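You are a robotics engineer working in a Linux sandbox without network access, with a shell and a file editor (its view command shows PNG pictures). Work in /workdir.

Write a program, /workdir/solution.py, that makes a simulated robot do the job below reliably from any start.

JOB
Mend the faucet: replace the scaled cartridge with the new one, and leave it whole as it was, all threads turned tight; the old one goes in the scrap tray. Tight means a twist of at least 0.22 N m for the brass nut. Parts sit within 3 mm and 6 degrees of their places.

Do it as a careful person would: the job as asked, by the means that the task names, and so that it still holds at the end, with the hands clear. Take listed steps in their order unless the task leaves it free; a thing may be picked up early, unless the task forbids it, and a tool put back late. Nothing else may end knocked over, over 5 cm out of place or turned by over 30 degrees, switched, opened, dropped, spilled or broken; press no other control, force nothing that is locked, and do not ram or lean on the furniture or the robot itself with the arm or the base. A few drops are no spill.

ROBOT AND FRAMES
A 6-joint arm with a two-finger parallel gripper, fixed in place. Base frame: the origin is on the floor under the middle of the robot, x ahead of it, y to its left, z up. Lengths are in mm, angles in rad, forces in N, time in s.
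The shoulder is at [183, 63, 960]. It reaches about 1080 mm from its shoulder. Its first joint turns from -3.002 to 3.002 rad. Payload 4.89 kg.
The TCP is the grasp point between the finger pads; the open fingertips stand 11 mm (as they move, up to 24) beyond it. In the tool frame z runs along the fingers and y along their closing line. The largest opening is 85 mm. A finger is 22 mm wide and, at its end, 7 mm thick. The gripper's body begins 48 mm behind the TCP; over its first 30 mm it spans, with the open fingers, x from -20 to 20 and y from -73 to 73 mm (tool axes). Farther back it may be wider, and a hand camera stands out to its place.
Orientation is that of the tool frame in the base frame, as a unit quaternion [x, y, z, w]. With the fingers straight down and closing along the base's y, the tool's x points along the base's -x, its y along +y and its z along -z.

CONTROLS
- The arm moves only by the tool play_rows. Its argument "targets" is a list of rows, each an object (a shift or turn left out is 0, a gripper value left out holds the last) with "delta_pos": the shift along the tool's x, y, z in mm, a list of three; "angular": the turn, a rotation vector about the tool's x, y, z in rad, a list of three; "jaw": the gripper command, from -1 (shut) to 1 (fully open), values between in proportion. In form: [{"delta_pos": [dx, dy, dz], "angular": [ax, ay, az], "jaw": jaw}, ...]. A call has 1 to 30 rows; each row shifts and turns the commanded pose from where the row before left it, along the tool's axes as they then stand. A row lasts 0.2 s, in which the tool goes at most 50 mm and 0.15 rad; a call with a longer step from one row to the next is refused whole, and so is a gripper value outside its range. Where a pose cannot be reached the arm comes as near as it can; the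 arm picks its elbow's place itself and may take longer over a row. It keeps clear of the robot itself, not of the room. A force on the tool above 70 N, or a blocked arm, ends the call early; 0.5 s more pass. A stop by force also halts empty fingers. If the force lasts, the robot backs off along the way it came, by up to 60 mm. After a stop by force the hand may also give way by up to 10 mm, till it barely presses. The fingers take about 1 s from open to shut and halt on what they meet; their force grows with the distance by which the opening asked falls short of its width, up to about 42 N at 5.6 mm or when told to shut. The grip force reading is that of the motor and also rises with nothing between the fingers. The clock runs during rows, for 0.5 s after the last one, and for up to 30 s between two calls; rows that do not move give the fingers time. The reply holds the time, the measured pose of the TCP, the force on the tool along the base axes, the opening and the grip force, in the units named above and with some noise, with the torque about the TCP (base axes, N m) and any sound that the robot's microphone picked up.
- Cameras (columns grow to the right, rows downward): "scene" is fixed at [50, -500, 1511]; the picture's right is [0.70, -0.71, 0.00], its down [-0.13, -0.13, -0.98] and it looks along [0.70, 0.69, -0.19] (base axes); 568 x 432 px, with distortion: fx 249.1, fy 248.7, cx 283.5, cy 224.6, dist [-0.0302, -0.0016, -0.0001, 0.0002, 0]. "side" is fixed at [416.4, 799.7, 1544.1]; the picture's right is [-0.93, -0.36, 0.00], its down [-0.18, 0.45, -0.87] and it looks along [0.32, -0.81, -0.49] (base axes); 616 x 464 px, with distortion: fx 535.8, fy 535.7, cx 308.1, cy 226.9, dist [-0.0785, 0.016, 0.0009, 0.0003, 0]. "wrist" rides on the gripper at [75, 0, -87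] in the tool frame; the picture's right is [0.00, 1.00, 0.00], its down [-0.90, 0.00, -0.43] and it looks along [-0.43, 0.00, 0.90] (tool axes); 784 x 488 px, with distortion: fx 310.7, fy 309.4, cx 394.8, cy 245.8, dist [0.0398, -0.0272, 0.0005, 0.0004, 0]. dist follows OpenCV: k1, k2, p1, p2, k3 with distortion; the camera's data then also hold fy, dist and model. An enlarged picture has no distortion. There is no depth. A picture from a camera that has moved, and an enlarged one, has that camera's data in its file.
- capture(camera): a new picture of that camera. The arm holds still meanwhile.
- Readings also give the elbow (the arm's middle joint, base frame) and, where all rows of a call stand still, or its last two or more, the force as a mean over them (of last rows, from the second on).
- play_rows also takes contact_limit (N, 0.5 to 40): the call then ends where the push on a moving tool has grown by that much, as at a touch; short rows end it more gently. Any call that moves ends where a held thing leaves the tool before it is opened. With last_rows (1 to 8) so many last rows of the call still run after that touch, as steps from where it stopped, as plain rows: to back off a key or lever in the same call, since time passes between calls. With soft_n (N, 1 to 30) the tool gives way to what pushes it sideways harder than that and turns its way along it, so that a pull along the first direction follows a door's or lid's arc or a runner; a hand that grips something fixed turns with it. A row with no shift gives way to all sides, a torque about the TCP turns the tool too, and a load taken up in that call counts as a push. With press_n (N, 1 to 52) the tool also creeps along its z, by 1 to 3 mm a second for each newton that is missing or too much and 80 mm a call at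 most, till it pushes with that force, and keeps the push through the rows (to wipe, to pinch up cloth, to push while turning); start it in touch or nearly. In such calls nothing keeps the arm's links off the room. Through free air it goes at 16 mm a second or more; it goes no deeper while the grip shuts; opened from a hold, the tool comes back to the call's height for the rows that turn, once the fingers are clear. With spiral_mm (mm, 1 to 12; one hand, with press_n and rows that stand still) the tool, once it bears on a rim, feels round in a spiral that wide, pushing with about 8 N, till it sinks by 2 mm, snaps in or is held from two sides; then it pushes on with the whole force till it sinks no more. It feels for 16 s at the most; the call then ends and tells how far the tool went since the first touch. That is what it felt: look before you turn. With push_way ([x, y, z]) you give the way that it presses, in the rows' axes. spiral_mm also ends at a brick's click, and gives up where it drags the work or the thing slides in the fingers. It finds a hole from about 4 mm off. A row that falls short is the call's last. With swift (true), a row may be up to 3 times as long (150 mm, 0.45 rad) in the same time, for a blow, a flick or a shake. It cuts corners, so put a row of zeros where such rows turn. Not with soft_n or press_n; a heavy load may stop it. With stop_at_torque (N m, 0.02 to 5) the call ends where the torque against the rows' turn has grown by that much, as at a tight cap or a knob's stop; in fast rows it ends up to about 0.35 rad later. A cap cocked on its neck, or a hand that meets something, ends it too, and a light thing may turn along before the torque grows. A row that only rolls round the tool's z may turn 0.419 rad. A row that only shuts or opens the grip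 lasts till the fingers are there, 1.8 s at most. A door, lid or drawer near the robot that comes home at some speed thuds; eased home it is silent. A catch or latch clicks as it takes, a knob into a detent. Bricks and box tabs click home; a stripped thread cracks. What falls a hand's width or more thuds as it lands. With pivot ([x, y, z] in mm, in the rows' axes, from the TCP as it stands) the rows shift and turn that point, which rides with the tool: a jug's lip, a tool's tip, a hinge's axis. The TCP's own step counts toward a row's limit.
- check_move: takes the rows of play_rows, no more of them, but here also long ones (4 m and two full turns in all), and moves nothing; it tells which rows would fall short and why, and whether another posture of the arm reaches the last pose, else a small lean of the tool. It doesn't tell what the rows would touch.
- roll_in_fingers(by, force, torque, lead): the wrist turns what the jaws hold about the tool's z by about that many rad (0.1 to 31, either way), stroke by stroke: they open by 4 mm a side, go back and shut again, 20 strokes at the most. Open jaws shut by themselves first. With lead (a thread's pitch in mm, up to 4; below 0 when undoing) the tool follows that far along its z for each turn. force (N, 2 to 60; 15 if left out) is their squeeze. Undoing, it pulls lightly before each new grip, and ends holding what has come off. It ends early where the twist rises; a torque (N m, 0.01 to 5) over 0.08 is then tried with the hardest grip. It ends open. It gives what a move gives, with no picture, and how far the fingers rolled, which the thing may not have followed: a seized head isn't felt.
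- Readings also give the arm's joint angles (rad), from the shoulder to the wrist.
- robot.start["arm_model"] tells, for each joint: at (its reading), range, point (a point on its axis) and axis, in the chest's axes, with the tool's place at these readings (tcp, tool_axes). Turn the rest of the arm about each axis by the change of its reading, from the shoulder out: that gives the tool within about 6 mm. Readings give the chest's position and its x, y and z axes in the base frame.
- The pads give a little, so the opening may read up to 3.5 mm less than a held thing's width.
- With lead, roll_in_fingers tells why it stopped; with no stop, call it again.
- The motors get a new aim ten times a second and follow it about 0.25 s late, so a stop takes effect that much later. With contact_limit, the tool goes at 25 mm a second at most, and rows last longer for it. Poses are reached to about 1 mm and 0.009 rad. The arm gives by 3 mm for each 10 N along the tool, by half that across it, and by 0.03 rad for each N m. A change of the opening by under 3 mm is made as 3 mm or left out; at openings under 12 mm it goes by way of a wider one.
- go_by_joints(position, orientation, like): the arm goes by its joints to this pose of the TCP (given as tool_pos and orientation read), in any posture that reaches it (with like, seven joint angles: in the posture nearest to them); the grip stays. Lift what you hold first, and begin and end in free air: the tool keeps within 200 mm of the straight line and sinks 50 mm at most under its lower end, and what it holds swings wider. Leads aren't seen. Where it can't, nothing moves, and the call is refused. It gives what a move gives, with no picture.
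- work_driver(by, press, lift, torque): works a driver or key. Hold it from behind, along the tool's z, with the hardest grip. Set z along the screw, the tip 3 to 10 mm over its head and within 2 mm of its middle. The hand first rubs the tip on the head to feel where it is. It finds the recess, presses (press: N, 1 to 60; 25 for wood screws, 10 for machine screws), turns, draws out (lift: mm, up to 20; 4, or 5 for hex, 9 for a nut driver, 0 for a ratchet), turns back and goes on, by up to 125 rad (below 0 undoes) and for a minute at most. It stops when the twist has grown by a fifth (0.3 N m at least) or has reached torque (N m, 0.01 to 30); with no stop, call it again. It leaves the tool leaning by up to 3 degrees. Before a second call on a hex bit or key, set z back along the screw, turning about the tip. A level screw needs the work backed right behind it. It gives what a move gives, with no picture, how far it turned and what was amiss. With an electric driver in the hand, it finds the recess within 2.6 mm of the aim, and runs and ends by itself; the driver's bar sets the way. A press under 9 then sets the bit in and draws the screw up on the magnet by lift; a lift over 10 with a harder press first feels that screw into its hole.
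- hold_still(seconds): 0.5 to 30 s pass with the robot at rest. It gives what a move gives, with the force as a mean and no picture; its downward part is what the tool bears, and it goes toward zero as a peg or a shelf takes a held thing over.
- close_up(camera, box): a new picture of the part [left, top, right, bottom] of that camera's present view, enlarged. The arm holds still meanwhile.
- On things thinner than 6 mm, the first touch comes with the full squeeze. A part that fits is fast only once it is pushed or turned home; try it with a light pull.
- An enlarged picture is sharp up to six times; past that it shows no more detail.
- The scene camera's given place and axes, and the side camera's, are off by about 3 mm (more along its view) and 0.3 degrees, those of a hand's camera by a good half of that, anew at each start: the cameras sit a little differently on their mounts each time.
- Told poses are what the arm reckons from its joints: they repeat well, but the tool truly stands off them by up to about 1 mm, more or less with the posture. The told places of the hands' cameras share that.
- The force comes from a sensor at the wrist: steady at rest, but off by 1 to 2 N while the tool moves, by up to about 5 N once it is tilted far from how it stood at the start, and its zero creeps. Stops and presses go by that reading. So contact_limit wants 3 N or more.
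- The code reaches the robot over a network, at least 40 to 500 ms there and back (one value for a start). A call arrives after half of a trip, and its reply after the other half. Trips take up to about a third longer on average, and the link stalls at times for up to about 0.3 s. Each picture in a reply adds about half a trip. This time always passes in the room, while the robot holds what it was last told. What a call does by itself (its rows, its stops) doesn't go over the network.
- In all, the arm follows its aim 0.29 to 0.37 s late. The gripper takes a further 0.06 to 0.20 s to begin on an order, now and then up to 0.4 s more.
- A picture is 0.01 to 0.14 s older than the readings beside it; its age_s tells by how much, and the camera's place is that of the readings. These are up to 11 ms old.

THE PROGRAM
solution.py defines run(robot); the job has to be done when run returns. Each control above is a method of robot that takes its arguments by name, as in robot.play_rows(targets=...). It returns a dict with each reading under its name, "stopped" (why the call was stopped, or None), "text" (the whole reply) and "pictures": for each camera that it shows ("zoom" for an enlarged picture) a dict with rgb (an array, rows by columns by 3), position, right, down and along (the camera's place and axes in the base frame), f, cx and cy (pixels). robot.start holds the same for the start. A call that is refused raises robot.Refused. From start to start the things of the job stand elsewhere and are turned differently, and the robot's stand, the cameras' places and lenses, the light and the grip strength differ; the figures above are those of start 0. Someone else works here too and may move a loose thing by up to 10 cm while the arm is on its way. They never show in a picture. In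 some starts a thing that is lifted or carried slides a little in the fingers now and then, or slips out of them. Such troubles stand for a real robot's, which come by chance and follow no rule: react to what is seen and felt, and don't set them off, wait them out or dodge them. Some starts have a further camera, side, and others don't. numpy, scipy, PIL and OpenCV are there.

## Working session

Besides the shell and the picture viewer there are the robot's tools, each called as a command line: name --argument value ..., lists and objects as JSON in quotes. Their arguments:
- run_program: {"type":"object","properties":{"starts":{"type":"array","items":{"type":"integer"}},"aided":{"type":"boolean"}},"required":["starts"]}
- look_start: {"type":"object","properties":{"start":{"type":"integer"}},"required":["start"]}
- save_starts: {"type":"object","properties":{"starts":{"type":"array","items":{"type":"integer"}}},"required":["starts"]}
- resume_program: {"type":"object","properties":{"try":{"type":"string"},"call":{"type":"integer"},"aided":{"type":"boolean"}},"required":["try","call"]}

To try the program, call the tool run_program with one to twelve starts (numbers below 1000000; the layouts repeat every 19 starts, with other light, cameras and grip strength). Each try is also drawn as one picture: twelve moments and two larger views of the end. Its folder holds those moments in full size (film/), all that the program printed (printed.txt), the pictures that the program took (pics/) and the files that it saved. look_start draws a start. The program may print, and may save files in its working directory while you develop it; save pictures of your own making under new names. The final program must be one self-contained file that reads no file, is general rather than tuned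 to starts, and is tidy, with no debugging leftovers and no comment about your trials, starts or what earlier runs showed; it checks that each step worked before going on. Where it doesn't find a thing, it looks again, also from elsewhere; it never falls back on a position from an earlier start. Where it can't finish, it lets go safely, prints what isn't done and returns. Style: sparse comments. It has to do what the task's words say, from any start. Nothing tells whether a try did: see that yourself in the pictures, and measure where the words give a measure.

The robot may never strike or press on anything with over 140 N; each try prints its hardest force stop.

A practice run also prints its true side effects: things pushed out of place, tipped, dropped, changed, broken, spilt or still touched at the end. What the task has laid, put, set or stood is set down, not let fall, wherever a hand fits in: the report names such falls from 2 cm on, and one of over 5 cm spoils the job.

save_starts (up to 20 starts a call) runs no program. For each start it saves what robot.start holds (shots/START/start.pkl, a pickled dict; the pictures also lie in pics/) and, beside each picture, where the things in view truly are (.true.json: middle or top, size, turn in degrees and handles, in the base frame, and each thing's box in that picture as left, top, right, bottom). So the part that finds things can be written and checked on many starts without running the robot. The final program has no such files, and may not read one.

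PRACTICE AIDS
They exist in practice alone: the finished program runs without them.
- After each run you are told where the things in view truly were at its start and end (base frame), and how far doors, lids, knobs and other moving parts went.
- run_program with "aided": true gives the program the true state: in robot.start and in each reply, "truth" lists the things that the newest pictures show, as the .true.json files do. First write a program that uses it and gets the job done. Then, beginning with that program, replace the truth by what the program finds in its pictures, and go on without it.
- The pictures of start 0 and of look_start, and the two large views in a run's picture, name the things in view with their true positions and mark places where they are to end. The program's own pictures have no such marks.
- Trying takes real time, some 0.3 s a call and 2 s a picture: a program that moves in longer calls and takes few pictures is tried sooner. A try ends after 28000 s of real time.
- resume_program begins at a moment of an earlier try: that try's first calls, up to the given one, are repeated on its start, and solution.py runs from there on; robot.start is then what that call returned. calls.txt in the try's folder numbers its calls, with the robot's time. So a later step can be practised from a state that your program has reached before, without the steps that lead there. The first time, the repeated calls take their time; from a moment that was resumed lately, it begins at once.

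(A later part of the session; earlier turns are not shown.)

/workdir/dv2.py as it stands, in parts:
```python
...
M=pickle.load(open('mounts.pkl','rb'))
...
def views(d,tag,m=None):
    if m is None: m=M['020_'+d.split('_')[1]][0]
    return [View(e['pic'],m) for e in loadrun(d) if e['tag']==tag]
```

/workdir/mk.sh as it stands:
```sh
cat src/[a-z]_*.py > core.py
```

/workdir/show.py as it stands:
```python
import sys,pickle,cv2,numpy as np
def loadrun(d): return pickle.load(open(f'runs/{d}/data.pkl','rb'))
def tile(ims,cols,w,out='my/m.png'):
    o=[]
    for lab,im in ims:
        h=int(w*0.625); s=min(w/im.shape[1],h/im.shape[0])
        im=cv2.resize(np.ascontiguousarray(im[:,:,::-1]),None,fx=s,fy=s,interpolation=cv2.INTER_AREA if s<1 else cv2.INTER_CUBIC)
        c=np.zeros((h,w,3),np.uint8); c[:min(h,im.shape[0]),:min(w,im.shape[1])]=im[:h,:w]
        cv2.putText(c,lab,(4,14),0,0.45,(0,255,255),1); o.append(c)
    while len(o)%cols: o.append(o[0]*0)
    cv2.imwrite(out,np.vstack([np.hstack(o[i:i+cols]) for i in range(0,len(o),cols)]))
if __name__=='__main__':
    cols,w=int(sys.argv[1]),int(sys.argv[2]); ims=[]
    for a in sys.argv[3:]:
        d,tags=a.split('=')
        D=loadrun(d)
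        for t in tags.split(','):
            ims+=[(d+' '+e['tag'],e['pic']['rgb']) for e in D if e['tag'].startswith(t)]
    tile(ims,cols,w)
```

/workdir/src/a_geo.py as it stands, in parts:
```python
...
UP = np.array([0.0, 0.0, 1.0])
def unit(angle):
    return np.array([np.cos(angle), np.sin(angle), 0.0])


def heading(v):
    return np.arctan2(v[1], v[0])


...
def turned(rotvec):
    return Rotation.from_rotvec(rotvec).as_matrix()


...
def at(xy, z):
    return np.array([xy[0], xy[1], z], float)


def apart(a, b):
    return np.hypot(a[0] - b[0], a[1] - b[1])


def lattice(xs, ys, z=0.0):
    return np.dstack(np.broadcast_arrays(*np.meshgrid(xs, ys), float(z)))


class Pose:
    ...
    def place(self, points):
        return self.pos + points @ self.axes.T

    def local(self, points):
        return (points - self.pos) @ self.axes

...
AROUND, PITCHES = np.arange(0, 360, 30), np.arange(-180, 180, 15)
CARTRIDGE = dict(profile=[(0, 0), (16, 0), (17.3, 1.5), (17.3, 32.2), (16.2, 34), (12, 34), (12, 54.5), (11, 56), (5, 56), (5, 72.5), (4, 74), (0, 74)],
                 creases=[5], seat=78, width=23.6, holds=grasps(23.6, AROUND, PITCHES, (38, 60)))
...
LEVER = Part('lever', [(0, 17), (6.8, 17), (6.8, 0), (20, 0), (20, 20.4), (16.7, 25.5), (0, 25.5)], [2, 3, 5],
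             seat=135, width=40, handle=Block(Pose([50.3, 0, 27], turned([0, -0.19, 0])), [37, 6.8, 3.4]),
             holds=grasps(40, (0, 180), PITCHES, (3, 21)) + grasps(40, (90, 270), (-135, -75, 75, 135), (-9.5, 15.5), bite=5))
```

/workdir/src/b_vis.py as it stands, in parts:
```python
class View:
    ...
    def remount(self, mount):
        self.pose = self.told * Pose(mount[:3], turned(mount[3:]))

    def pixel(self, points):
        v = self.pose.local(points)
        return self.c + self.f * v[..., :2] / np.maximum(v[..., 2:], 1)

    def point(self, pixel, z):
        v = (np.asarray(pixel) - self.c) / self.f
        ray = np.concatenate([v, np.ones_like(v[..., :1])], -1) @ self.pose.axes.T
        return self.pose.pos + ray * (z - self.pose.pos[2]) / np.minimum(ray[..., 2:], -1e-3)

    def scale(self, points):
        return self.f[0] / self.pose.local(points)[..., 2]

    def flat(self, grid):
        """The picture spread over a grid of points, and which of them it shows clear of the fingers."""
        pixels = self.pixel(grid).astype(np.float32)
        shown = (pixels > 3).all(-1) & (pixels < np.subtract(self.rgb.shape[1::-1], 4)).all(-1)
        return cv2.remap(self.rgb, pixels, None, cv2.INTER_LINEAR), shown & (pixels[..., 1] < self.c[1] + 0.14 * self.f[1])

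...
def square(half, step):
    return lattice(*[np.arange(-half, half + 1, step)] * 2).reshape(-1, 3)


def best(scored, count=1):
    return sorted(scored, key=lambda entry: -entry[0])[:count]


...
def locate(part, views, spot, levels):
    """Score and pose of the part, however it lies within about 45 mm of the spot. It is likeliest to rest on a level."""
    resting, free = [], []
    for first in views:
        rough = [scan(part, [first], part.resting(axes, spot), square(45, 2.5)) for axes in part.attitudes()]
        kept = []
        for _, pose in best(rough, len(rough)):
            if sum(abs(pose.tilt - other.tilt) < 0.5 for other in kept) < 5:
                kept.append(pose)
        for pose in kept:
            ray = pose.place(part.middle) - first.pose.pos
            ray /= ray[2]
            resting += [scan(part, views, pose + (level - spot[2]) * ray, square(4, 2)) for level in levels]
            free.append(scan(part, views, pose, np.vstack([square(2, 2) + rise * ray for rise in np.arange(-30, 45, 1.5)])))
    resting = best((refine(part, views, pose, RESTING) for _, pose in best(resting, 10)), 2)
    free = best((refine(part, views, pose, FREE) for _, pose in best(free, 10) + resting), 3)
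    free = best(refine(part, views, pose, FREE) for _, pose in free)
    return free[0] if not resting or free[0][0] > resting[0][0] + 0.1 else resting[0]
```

View /workdir/my/m.png

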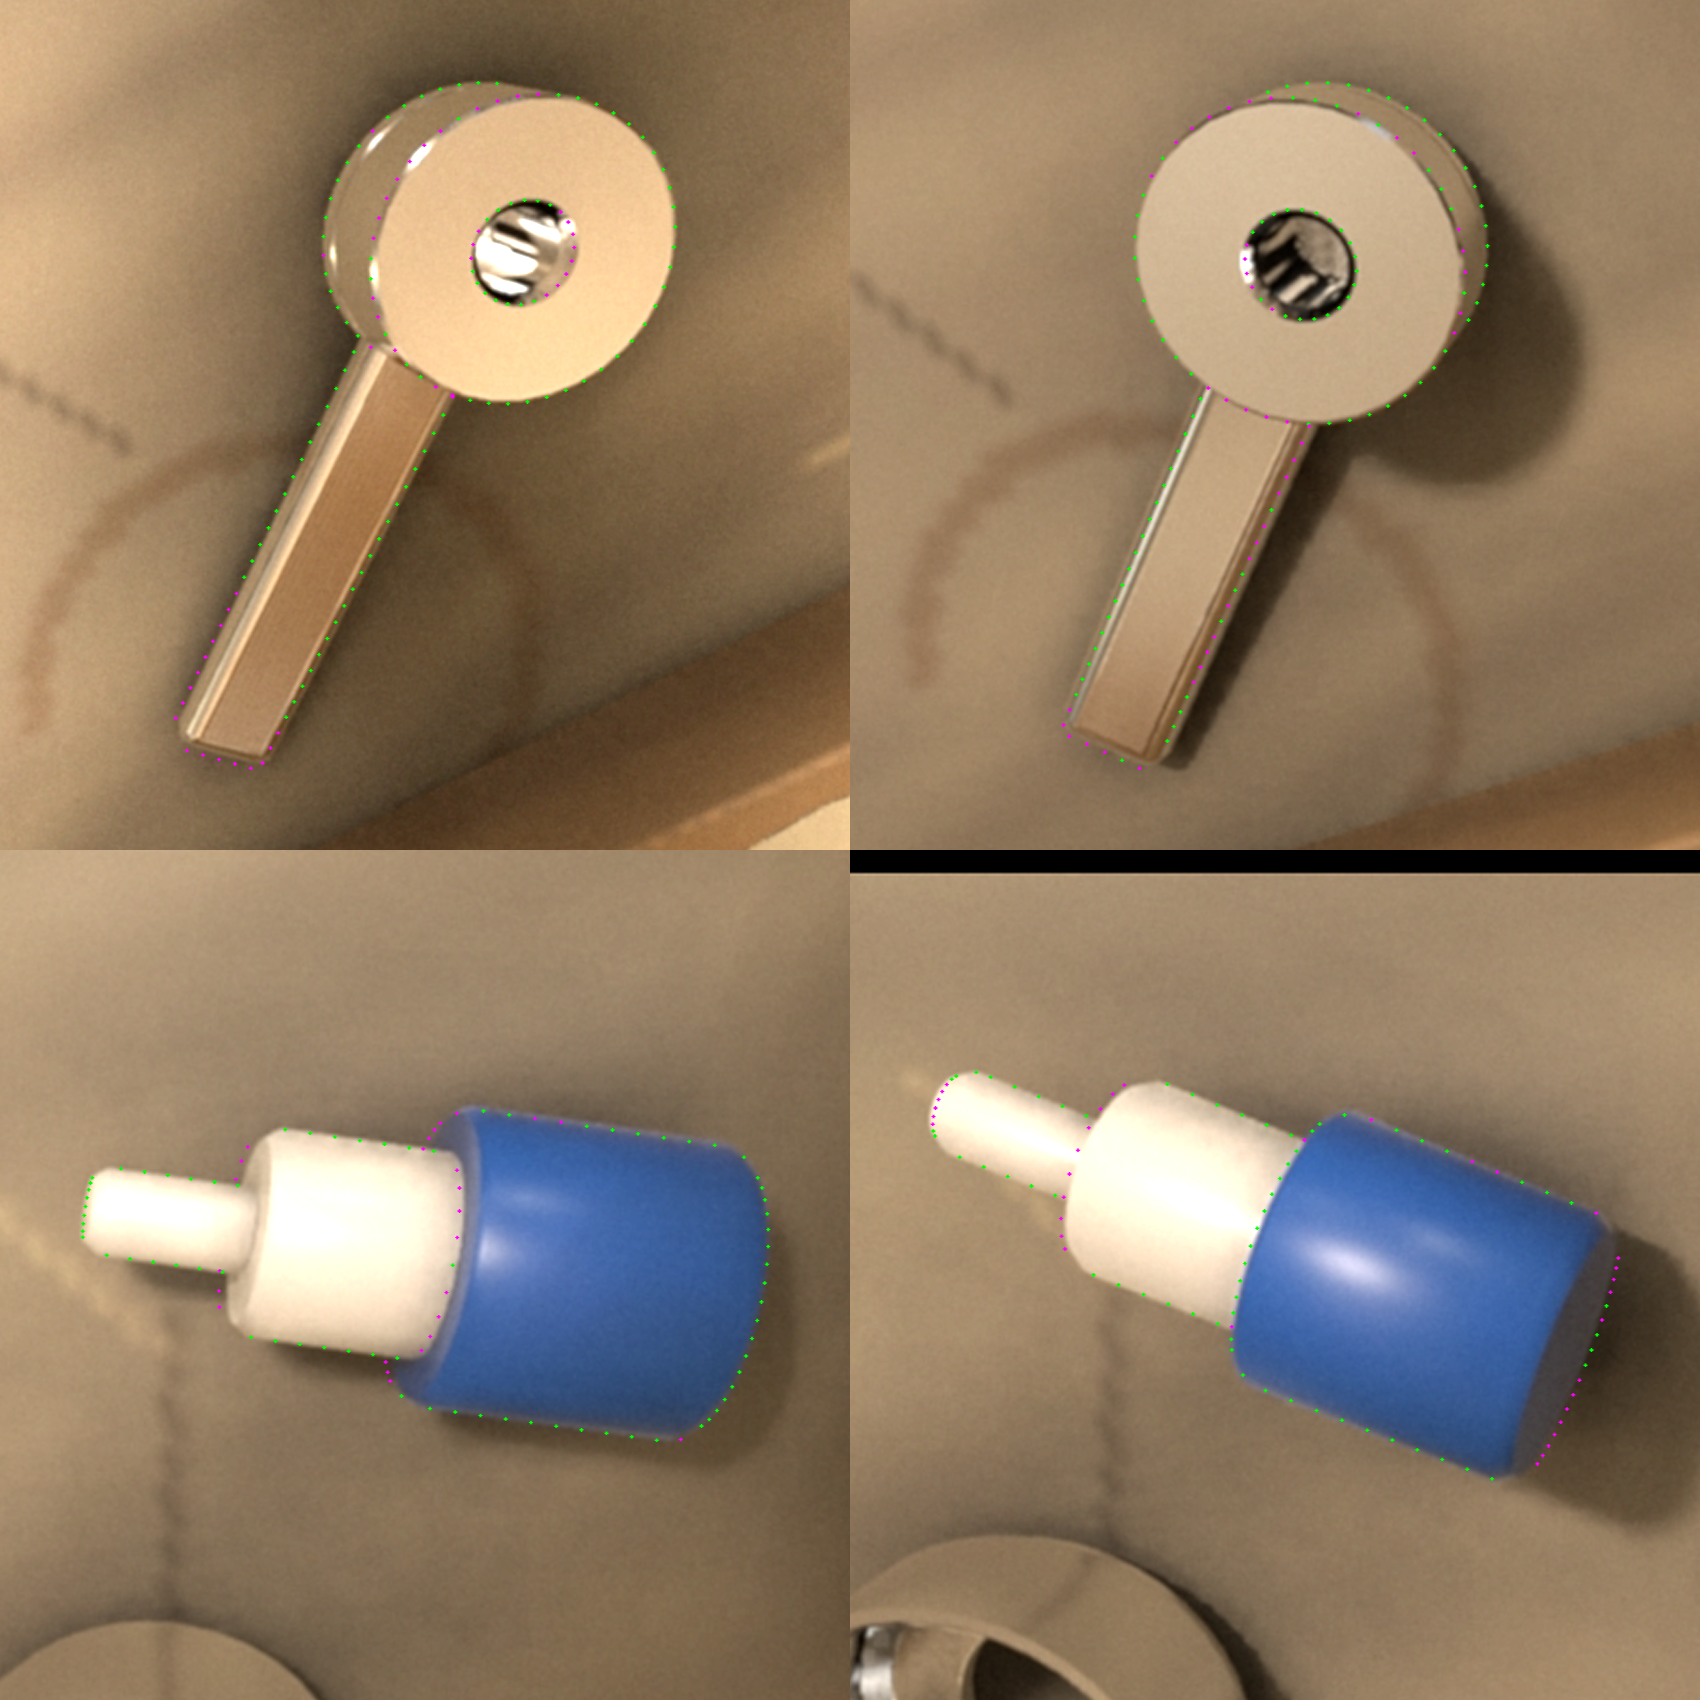

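```bash
cd /workdir && python3 - <<'EOF'
s=open('src/a_geo.py').read()
s=s.replace("(17.3, 32.2), (16.2, 34), (12, 34), (12, 54.5), (11, 56), (5, 56), (5, 72.5), (4, 74), (0, 74)]","(17.3, 32), (16.2, 33.5), (12, 33.5), (12, 53.8), (11, 55), (5, 55), (5, 72.5), (4, 74), (0, 74)]")
s=s.replace("Pose([50.3, 0, 27], turned([0, -0.19, 0])), [37, 6.8, 3.4]","Pose([49.9, 0, 27], turned([0, -0.19, 0])), [36.6, 6.8, 3.3]")
open('src/a_geo.py','w').write(s)
s=open('src/b_vis.py').read()
s=s.replace("resting[0][0] + 0.1 else","resting[0][0] + 0.14 else")
open('src/b_vis.py','w').write(s)
EOF
cat > src/c_det.py <<'EOF'


def blobs(mask, least):
    """The pixels of each patch in a mask, largest first."""
    _, labels, stats, _ = cv2.connectedComponentsWithStats(mask.astype(np.uint8))
    order = 1 + np.argsort(-stats[1:, 4])
    return [np.argwhere(labels == k)[:, ::-1] for k in order[:40] if stats[k, 4] >= least]


def tones(rgb, blur=0.8):
    return np.moveaxis(np.log(cv2.GaussianBlur(rgb.astype(np.float32), (0, 0), blur) + 8), 2, 0)


def is_red(r, g, b):
    return (r - g > 0.65) & (g - b < 0.45 * (r - g))


def is_blue(r, g, b):
    return b - r > 0.2


def find_slab(view, z):
    """The most speckled place in the view: the granite slab under the faucet."""
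    grid = lattice(*[np.arange(-500, 500, 2)] * 2) + view.point([view.c[0], 0.7 * view.c[1]], z)
    rgb, shown = view.flat(grid)
    grey = tones(rgb, 0.3).mean(0)
    gx, gy = cv2.Sobel(grey, -1, 1, 0), cv2.Sobel(grey, -1, 0, 1)
    xx, xy, yy = (cv2.blur(m, (9, 9)) for m in (gx * gx, gx * gy, gy * gy))
    speckle = cv2.erode(((xx + yy) / 2 - np.hypot((xx - yy) / 2, xy)) * shown, np.ones((17, 17)))
    return grid[speckle >= 0.3 * speckle.max()].mean(0)


def find_logo(view, expected):
    """The pixels at the middles of the blue and the red mark on the lever, which is about the expected point."""
    colours, pairs = tones(view.rgb), []
    for blue, red in product(blobs(is_blue(*colours), 12), blobs(is_red(*colours), 12)):
        size = np.sqrt((len(red) + len(blue)) / 2)
        odd = abs(np.log(len(red) / len(blue))) + 2 * abs(np.log((apart(red.mean(0), blue.mean(0)) + 1e-3) / size))
        if odd < 0.9 and 3.5 < size / view.scale(expected) < 10 and apart(view.point(red.mean(0), expected[2]), expected) < 160:
            pairs.append((-odd, np.array([blue.mean(0), red.mean(0)])))
    return best(pairs)[0][1] if pairs else None


def solve_mount(sights, guess, top=None):
    """From sights of the logo: the camera's offset on its mount, the logo's place and the lever's heading."""
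    def misfit(q):
        side = 3.34 * unit(q[9] + np.pi / 2)
        out = [q[:3] / 1.5, q[3:6] / 0.003, [] if top is None else [(q[8] - top) / 0.2]]
        for view, pixels in sights:
            view.remount(q[:6])
            out.append((view.pixel(np.array([q[6:9] - side, q[6:9] + side])) - pixels).ravel() / view.f[0] / 0.0008)
        return np.concatenate(out)

    fit = least_squares(misfit, np.r_[np.zeros(6), guess], x_scale=[1] * 3 + [0.005] * 3 + [1] * 3 + [0.1], loss='soft_l1')
    return fit.x[:6], fit.x[6:9], fit.x[9]


def find_tray(view, bench):
    """The pose of the red tray, with x along its length."""
    for pixels in blobs(is_red(*tones(view.rgb)), 500)[:3]:
        centre, sides, angle = cv2.minAreaRect(np.float32(view.point(pixels, bench + 17)[:, :2]))
        if 155 < max(sides) < 215 and 110 < min(sides) < 165:
            return Pose(at(centre, bench), turned(np.radians(angle + 90 * (sides[1] > sides[0])) * UP))
    return None


def blue_spots(view, bench):
    return [view.point(pixels.mean(0), bench + 17) for pixels in blobs(is_blue(*tones(view.rgb)), 60)]


def blue_body(part, view, pose):
    x, y = np.clip(view.pixel(pose.place(12 * UP + square(6, 3))), 0, np.subtract(view.rgb.shape[1::-1], 1)).astype(int).T
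    return is_blue(*tones(view.rgb)[:, y, x]).mean() > 0.3


def changed_spots(before, after, grid):
    """The places on the grid where two views from one pose differ."""
    (old, shown), (new, _) = before.flat(grid), after.flat(grid)
    old, new = np.moveaxis(tones(old, 0.6), 0, 2), np.moveaxis(tones(new, 0.6), 0, 2)
    new = new - np.median((new - old)[shown], 0)
    near = np.ones((3, 3))
    excess = np.maximum(new - cv2.dilate(old, near), cv2.erode(old, near) - new).clip(0, 0.3).max(2) * shown
    excess, spots = cv2.GaussianBlur(excess, (0, 0), 6), []
    while excess.max() > 0.03 and len(spots) < 12:
        spots.append(grid[np.unravel_index(excess.argmax(), excess.shape)])
        excess[np.linalg.norm(grid - spots[-1], axis=2) < 45] = 0
    return spots


def slab_marks(view, faucet):
    """The speckles on the slab's top that show in a view: where they are in the faucet's frame, and their descriptors."""
    grid = lattice(np.arange(-160, 220, 0.5), np.arange(-160, 160, 0.5), SLAB)
    rgb, shown = view.flat(faucet.place(grid))
    keys, descriptors = cv2.SIFT_create(2500).detectAndCompute(cv2.cvtColor(rgb, cv2.COLOR_RGB2GRAY), shown.astype(np.uint8))
    return np.float32([key.pt for key in keys]).reshape(-1, 2) * 0.5 - 160, descriptors


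def slab_motion(reference, marks):
    """The slab's shift and turn in the faucet's frame since the reference was taken, or None if it is not recognised."""
    if min(len(reference[0]), len(marks[0])) < 30:
        return None
    pairs = [a for a, b in cv2.BFMatcher().knnMatch(reference[1], marks[1], k=2) if a.distance < 0.75 * b.distance]
    old, new = reference[0][[a.queryIdx for a in pairs]], marks[0][[a.trainIdx for a in pairs]]
    on_slab = (np.abs(old - [30, 0]) < [97, 62]).all(1)
    if on_slab.sum() < 30:
        return None
    matrix, agree = cv2.estimateAffinePartial2D(old[on_slab], new[on_slab], ransacReprojThreshold=0.7)
    return Pose(at(matrix[:, 2], 0), turned(heading(matrix[:, 0]) * UP)) if agree.sum() >= 25 else None


SLAB = 30
EOF
sh mk.sh; cat > t12.py <<'EOF'
from dv2 import *
for s in range(12):
    d=f'020_start{s}'; m,ax,h=M[d][:3]; D=loadrun(d)
    F=Pose(at(ax,880),turned(h*UP))
    v0=views(d,'survey0')[0]; v1=views(d,'survey1')[0]
    T=[e['truth'] for e in D if 'scrap tray' in e['truth']][0]['scrap tray']
    tr=find_tray(v1,880)
    print(s,'slab',F.local(find_slab(v0,910)),F.local(find_slab(v1,910)),'tray',tr and (tr.pos-T['centre'])[:2],tr and round(np.degrees(heading(tr.axes[:,0]))-T['yaw'],1),'blue',[np.round(F.local(p)[:2]) for p in blue_spots(v1,880)],find_logo(views(d,'slab')[0],at(ax,1040)) is not None)
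    ref=slab_marks(views(d,'on:faucet dome')[0],F); out=[]
    for e in D:
        if e['tag'][:3] in('on:','ove','up:','sea','end','lev','zon'):
            t=time.time(); k=slab_marks(View(e['pic'],m),F); mo=slab_motion(ref,k)
            out.append(e['tag'][:4]+(' -' if mo is None else f" {mo.pos[0]:.1f},{mo.pos[1]:.1f},{np.degrees(heading(mo.axes[:,0])):.1f}"))
    print('   ',len(ref[0]),round(time.time()-t,2),' | '.join(out))
EOF
python3 t12.py
```

```text
0 slab [38.04 30.7  30.  ] [34.66 29.54 30.  ] tray [-1.48 -2.8 ] 180.0 blue [array([-167.,   86.])] True
    381 0.12 zone 4.8,-0.9,0.0 | leve -0.6,-1.4,0.0 | up:f - | on:f 0.0,0.0,0.0 | up:f -0.2,0.3,-0.0 | on:b -0.3,-0.0,-0.0 | up:b 3.2,4.4,-0.0 | on:s -0.2,-0.2,0.0 | up:s -0.1,0.1,0.0 | seat -0.4,-0.1,0.0 | over -0.2,-0.0,0.0 | on:n -0.2,0.0,0.0 | over 3.2,4.1,-0.1 | on:b -1.5,1.4,-0.1 | over -0.1,0.1,-0.1 | on:f 0.0,-0.0,-0.1 | over - | end -
1 slab [37.11 27.74 30.  ] [45.22 29.66 30.  ] tray [-1.37 -1.46] 0.2 blue [array([-125.,  -35.])] True
    339 0.1 zone - | leve -0.5,-0.8,-0.1 | up:f - | on:f 0.0,0.0,0.0 | up:f -0.1,0.1,-0.0 | on:b 0.1,0.1,-0.0 | up:b - | on:s -0.3,0.2,0.0 | up:s -0.2,0.3,0.0 | seat -0.1,-0.0,-0.0 | over -0.3,0.1,0.0 | on:n -0.0,-0.1,0.0 | over 3.2,4.5,-0.0 | on:b - | over -0.5,1.9,-0.8 | on:f -0.4,1.6,-0.8 | over - | end -
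2 slab [41.51 27.36 30.  ] [45.23 30.04 30.  ] tray [-0.58 -1.77] -0.1 blue [array([-129.,    8.])] True
    340 0.13 zone 5.1,-1.2,-0.0 | leve -0.3,-1.0,0.0 | up:f - | on:f 0.0,0.0,0.0 | up:f 0.2,-0.1,-0.0 | on:b 0.2,0.2,-0.1 | up:b 3.8,4.8,0.1 | on:s 0.1,-0.0,0.0 | up:s 0.1,0.1,0.0 | seat 0.1,-0.0,0.0 | over 0.0,0.1,-0.0 | on:n -0.2,0.1,0.0 | over 3.9,4.7,0.1 | on:b -1.8,0.8,0.0 | over -0.2,-0.2,0.1 | on:f 0.1,-0.5,0.0 | over - | end -
3 slab [64.78 22.17 30.  ] [45.37 28.31 30.  ] tray [ 0.62 -0.15] -0.1 blue [array([-113.,  -60.])] True
    369 0.12 zone 5.0,-2.1,-0.1 | leve -0.6,-1.3,0.0 | up:f - | on:f 0.0,0.0,0.0 | up:f -0.1,-0.0,0.0 | on:b -0.1,-0.2,-0.0 | up:b 3.2,4.0,0.0 | on:s -0.1,-0.2,-0.0 | up:s 0.1,0.0,0.0 | seat 0.1,-0.4,-0.0 | over -0.0,-0.3,0.0 | on:n -0.0,-0.4,-0.0 | over 2.8,4.4,0.0 | on:b -1.6,1.8,-0.4 | over 0.1,0.5,-0.3 | on:f 0.0,0.2,-0.3 | over - | end 3.3,2.9,-0.3
4 slab [51.69 31.37 30.  ] [38.85 31.41 30.  ] tray [-0.5  -1.62] -0.2 blue [array([-152.,    3.])] TrueTraceback (most recent call last):
  File "/workdir/t12.py", line 9, in <module>
    ref=slab_marks(views(d,'on:faucet dome')[0],F); out=[]
                   ~~~~~~~~~~~~~~~~~~~~~~~~~^^^
IndexError: list index out of range
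```

```bash
cd /workdir; ls; cat mk.sh; wc -l src/*; cat src/a_geo.py
```

```text
__pycache__
aided1.py
core.py
dev.py
dv.py
dv2.py
exp_drop.py
exp_geo.py
last.sh
lay.py
lib.py
mk.sh
mont.py
mounts.pkl
my
ortho.py
ov.py
pics
runs
shots
show.py
solution.py
src
start0
t1.py
t10.py
t11.py
t12.py
t2.py
t3.py
t4.py
t5.py
t6.py
t7.py
t8.py
t9.py
tune.py
vis.py
cat src/[a-z]_*.py > core.py
  204 src/a_geo.py
  143 src/b_vis.py
  111 src/c_det.py
  458 total
"""Replaces a faucet's cartridge, guided by the wrist camera and the wrist's force sensor."""
from functools import cached_property
from itertools import product

import cv2
import numpy as np
from scipy.optimize import least_squares
from scipy.spatial.transform import Rotation

UP = np.array([0.0, 0.0, 1.0])


def unit(angle):
    return np.array([np.cos(angle), np.sin(angle), 0.0])


def heading(v):
    return np.arctan2(v[1], v[0])


def wrap(angle, period=2 * np.pi):
    return (angle + period / 2) % period - period / 2


def turned(rotvec):
    return Rotation.from_rotvec(rotvec).as_matrix()


def facing(yaw, pitch=0.0):
    """Tool axes with the fingers down and the camera's side toward yaw; pitch raises the camera."""
    return turned(yaw * UP) @ turned([0, -pitch, 0]) * [1, -1, -1]


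def at(xy, z):
    return np.array([xy[0], xy[1], z], float)


def apart(a, b):
    return np.hypot(a[0] - b[0], a[1] - b[1])


def lattice(xs, ys, z=0.0):
    return np.dstack(np.broadcast_arrays(*np.meshgrid(xs, ys), float(z)))


class Pose:
    def __init__(self, pos, axes=np.eye(3)):
        self.pos, self.axes = np.array(pos, float), np.array(axes, float)

    def __mul__(self, other):
        return Pose(self.place(other.pos), self.axes @ other.axes)

    def __add__(self, shift):
        return Pose(self.pos + shift, self.axes)

    def inverse(self):
        return Pose(-self.pos @ self.axes, self.axes.T)

    def place(self, points):
        return self.pos + points @ self.axes.T

    def local(self, points):
        return (points - self.pos) @ self.axes

    def back(self, distance):
        return self + -distance * self.axes[:, 2]

    @property
    def tilt(self):
        return np.arccos(np.clip(self.axes[2, 2], -1, 1))


class Block:
    """An obstacle: a box whose plan is grown by a radius."""

    def __init__(self, pose, half, radius=0.0):
        self.pose, self.half, self.radius = pose, np.array(half, float), radius

    def moved(self, pose):
        return Block(pose * self.pose, self.half, self.radius)

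    def corners(self):
        return self.pose.place(np.array(list(product((-1, 1), repeat=3))) * (self.half + [self.radius, self.radius, 0]))

    def gap(self, points):
        out = np.abs(self.pose.local(points)) - self.half
        sideways = np.hypot(*np.maximum(np.moveaxis(out[..., :2], -1, 0), 0)) + np.minimum(out[..., :2].max(-1), 0)
        return np.maximum(sideways - self.radius, out[..., 2] * (HEIGHT_WEIGHT if abs(self.pose.axes[2, 2]) > 0.99 else 1))


HEIGHT_WEIGHT = 3


def fingertip(opening):
    return np.interp(opening, [10, 25, 40, 55, 70, 85], [24.4, 24.1, 22.5, 20.1, 16.4, 11])


def hand_points(closed, opened):
    """The outside of the hand in the tool frame, while its fingers sweep between two openings."""
    tip, inner, outer = fingertip(closed), closed / 2, opened / 2
    fingers = [(inner, tip), (outer + 7, tip), (outer + 13, tip - 7), (outer + 13, tip - 22), (outer + 14, tip - 37),
               (outer + 33, tip - 44), (72, -70), (20, -50)]
    points = [(x, side * y, z) for y, z in fingers for x in (-11, 0, 11) for side in (-1, 1)]
    fittings = [(-20, -50), (20, -50), (-55, -85), (-55, -120), (65, -95), (88, -85), (98, -106)]
    points += [(x, y, z) for x, z in fittings for y in (-14, 14)]
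    points += [r * unit(k * np.pi / 4) + z * UP for r, z in ((39, -104), (39, -150), (50, -200), (65, -250)) for k in range(8)]
    return np.array(points, float)


def grasps(width, azimuths, pitches, band, bite=7.5):
    """Tool poses in a part's frame; the leading corner of the fingers reaches the far end of the band on its axis."""
    poses = []
    for azimuth, pitch in product(np.radians(azimuths), np.radians(pitches)):
        corner = bite * abs(np.cos(pitch)) + 11 * abs(np.sin(pitch))
        centre = band[0] + corner if np.cos(pitch) > 0 else band[1] - corner
        poses.append(Pose(centre * UP, facing(azimuth, pitch)).back(fingertip(width) - bite))
    return poses


class Part:
    """A solid of revolution, given by its profile (r, z), with its foot at the origin and its axis along z."""

    def __init__(self, name, profile, creases, seat=0, width=0, holds=(), sides=48, handle=None):
        self.name, self.seat, self.width, self.holds, self.sides, self.handle = name, seat, width, holds, sides, handle
        profile = np.array(profile, float)
        self.radius, self.height = profile.max(0)
        self.middle = self.height / 2 * UP
        self.blocks = [Block(Pose(self.middle), self.middle, self.radius)] + [handle] * bool(handle)
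        self.section = np.zeros((400, 160), np.uint8)
        cv2.fillPoly(self.section, [np.int32(np.round(profile * 5 + [0, 10]))], 1)
        self.section = cv2.erode(self.section, np.ones((3, 3), np.uint8))
        samples = []
        for a, b, first, second in self.lines(profile, creases):
            length = np.linalg.norm(b - a)
            count = max(1, round(length / 3))
            samples += [(a + (b - a) * (i + 0.5) / count, (b - a) / length, first, second) for i in range(count)]
        self.points, self.tangents, self.first, self.second = np.moveaxis(samples, 1, 0)

    def lines(self, profile, creases):
        """The mesh's edges, each with the normals of its two faces. Creases show from every side."""
        def spun(rz, k):
            return rz[0] * unit(2 * np.pi * k / self.sides) + rz[1] * UP

        faces = (np.roll(profile, -1, 0) - profile)[:, ::-1] * [1, -1]
        for i, (vertex, following) in enumerate(zip(profile, np.roll(profile, -1, 0))):
            stride = 1 if self.sides < 48 or vertex[0] > 15 else 2
            for k in range(0, self.sides, stride) if vertex[0] else ():
                pair = spun(faces[i - 1], k + stride / 2), spun(faces[i], k + stride / 2)
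                yield spun(vertex, k), spun(vertex, k + stride), *((UP, -UP) if i in creases else pair)
            for k in range(self.sides) if faces[i][0] > 1.5 else ():
                yield spun(vertex, k), spun(following, k), spun(faces[i], k - 0.5), spun(faces[i], k + 0.5)
        if self.handle:
            centre, (x, y, z) = self.handle.pose.pos, (self.handle.pose.axes * self.handle.half).T
            for a, b in product((-1, 1), repeat=2):
                yield centre + a * y + b * z - x, centre + a * y + b * z + x, a * y, b * z
            for a in (-1, 1):
                yield centre + x + a * z - y, centre + x + a * z + y, x, a * z

    def solid(self, p):
        pitch = 2 * np.pi / self.sides
        r = np.hypot(p[..., 0], p[..., 1]) * np.cos(np.arctan2(p[..., 1], p[..., 0]) % pitch - pitch / 2) / np.cos(pitch / 2)
        inside = self.section[np.clip(p[..., 2] * 5 + 10.5, 0, 399).astype(int), np.minimum(r * 5 + 0.5, 159).astype(int)] > 0
        return inside | (self.handle.gap(p) < -0.3) if self.handle else inside

    def outline(self, view, pose):
        """The points of the edges that show in a view, and the edges' normals in the picture."""
        sight = pose.local(view.pose.pos) - self.points
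        edge = np.flatnonzero((sight * self.first).sum(1) * (sight * self.second).sum(1) < 0)
        sight = sight[edge] / np.linalg.norm(sight[edge], axis=1, keepdims=True)
        edge = edge[~self.solid(self.points[edge, None] + sight[:, None] * np.geomspace(0.8, 60, 30)[:, None]).any(1)]
        points = pose.place(self.points[edge])
        way = view.pixel(pose.place(self.points[edge] + self.tangents[edge])) - view.pixel(points)
        length = np.linalg.norm(way, axis=1)
        keep = length > 0.4 * length.max()
        return points[keep], way[keep, ::-1] * [1, -1] / length[keep, None]

    def resting(self, axes, spot):
        """The pose with these axes that has the middle above the spot and the lowest point level with it."""
        return Pose(spot - at(axes @ self.middle, (self.points @ axes[2]).min()), axes)

    def attitudes(self):
        """The ways that it can lie on a flat top."""
        if self.handle:
            rests = [np.eye(3), turned([0, -0.11, 0]) @ turned([np.pi, 0, 0])]
            rests += [turned([0, 0.15, 0]) @ turned([roll, 0, 0]) for roll in (-np.pi / 2, np.pi / 2)]
            return [turned(yaw * UP) @ rest for rest in rests for yaw in np.arange(0, 6.28, 0.07)]
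        side = turned([0, np.pi / 2, 0]) @ turned(np.pi / self.sides * UP)
        ends = [np.eye(3), turned([np.pi, 0, 0])][:1 + (self.height < 50)]
        spins = np.arange(0, 2 * np.pi / self.sides, 0.14)
        return [turned(yaw * UP) @ end for end in ends for yaw in spins] + [turned(yaw * UP) @ side for yaw in np.arange(0, 6.28, 0.1)]


AROUND, PITCHES = np.arange(0, 360, 30), np.arange(-180, 180, 15)
CARTRIDGE = dict(profile=[(0, 0), (16, 0), (17.3, 1.5), (17.3, 32), (16.2, 33.5), (12, 33.5), (12, 53.8), (11, 55), (5, 55), (5, 72.5), (4, 74), (0, 74)],
                 creases=[5], seat=78, width=23.6, holds=grasps(23.6, AROUND, PITCHES, (38, 60)))
OLD = Part('scaled cartridge', **CARTRIDGE)
NEW = Part('new cartridge', **CARTRIDGE)
NUT = Part('brass nut', [(21.5, 0), (23.9, 0), (24, 19.4), (23.5, 23), (12.5, 23), (12.7, 15.5), (21.5, 15.5)], [0, 1, 3, 4, 5],
           seat=96, width=46.4, holds=grasps(46.4, AROUND + 15, PITCHES, (4, 19)), sides=12)
DOME = Part('dome', [(25, 0), (27.5, 0), (27.4, 24.5), (24, 30.8), (17, 32), (13.4, 32), (13.4, 30), (21, 29.5), (25, 24)], [0, 1, 5],
            seat=94, width=54.8, holds=grasps(54.8, AROUND, PITCHES, (5, 26)))
LEVER = Part('lever', [(0, 17), (6.8, 17), (6.8, 0), (20, 0), (20, 20.4), (16.7, 25.5), (0, 25.5)], [2, 3, 5],
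             seat=135, width=40, handle=Block(Pose([49.9, 0, 27], turned([0, -0.19, 0])), [36.6, 6.8, 3.3]),
             holds=grasps(40, (0, 180), PITCHES, (3, 21)) + grasps(40, (90, 270), (-135, -75, 75, 135), (-9.5, 15.5), bite=5))
```

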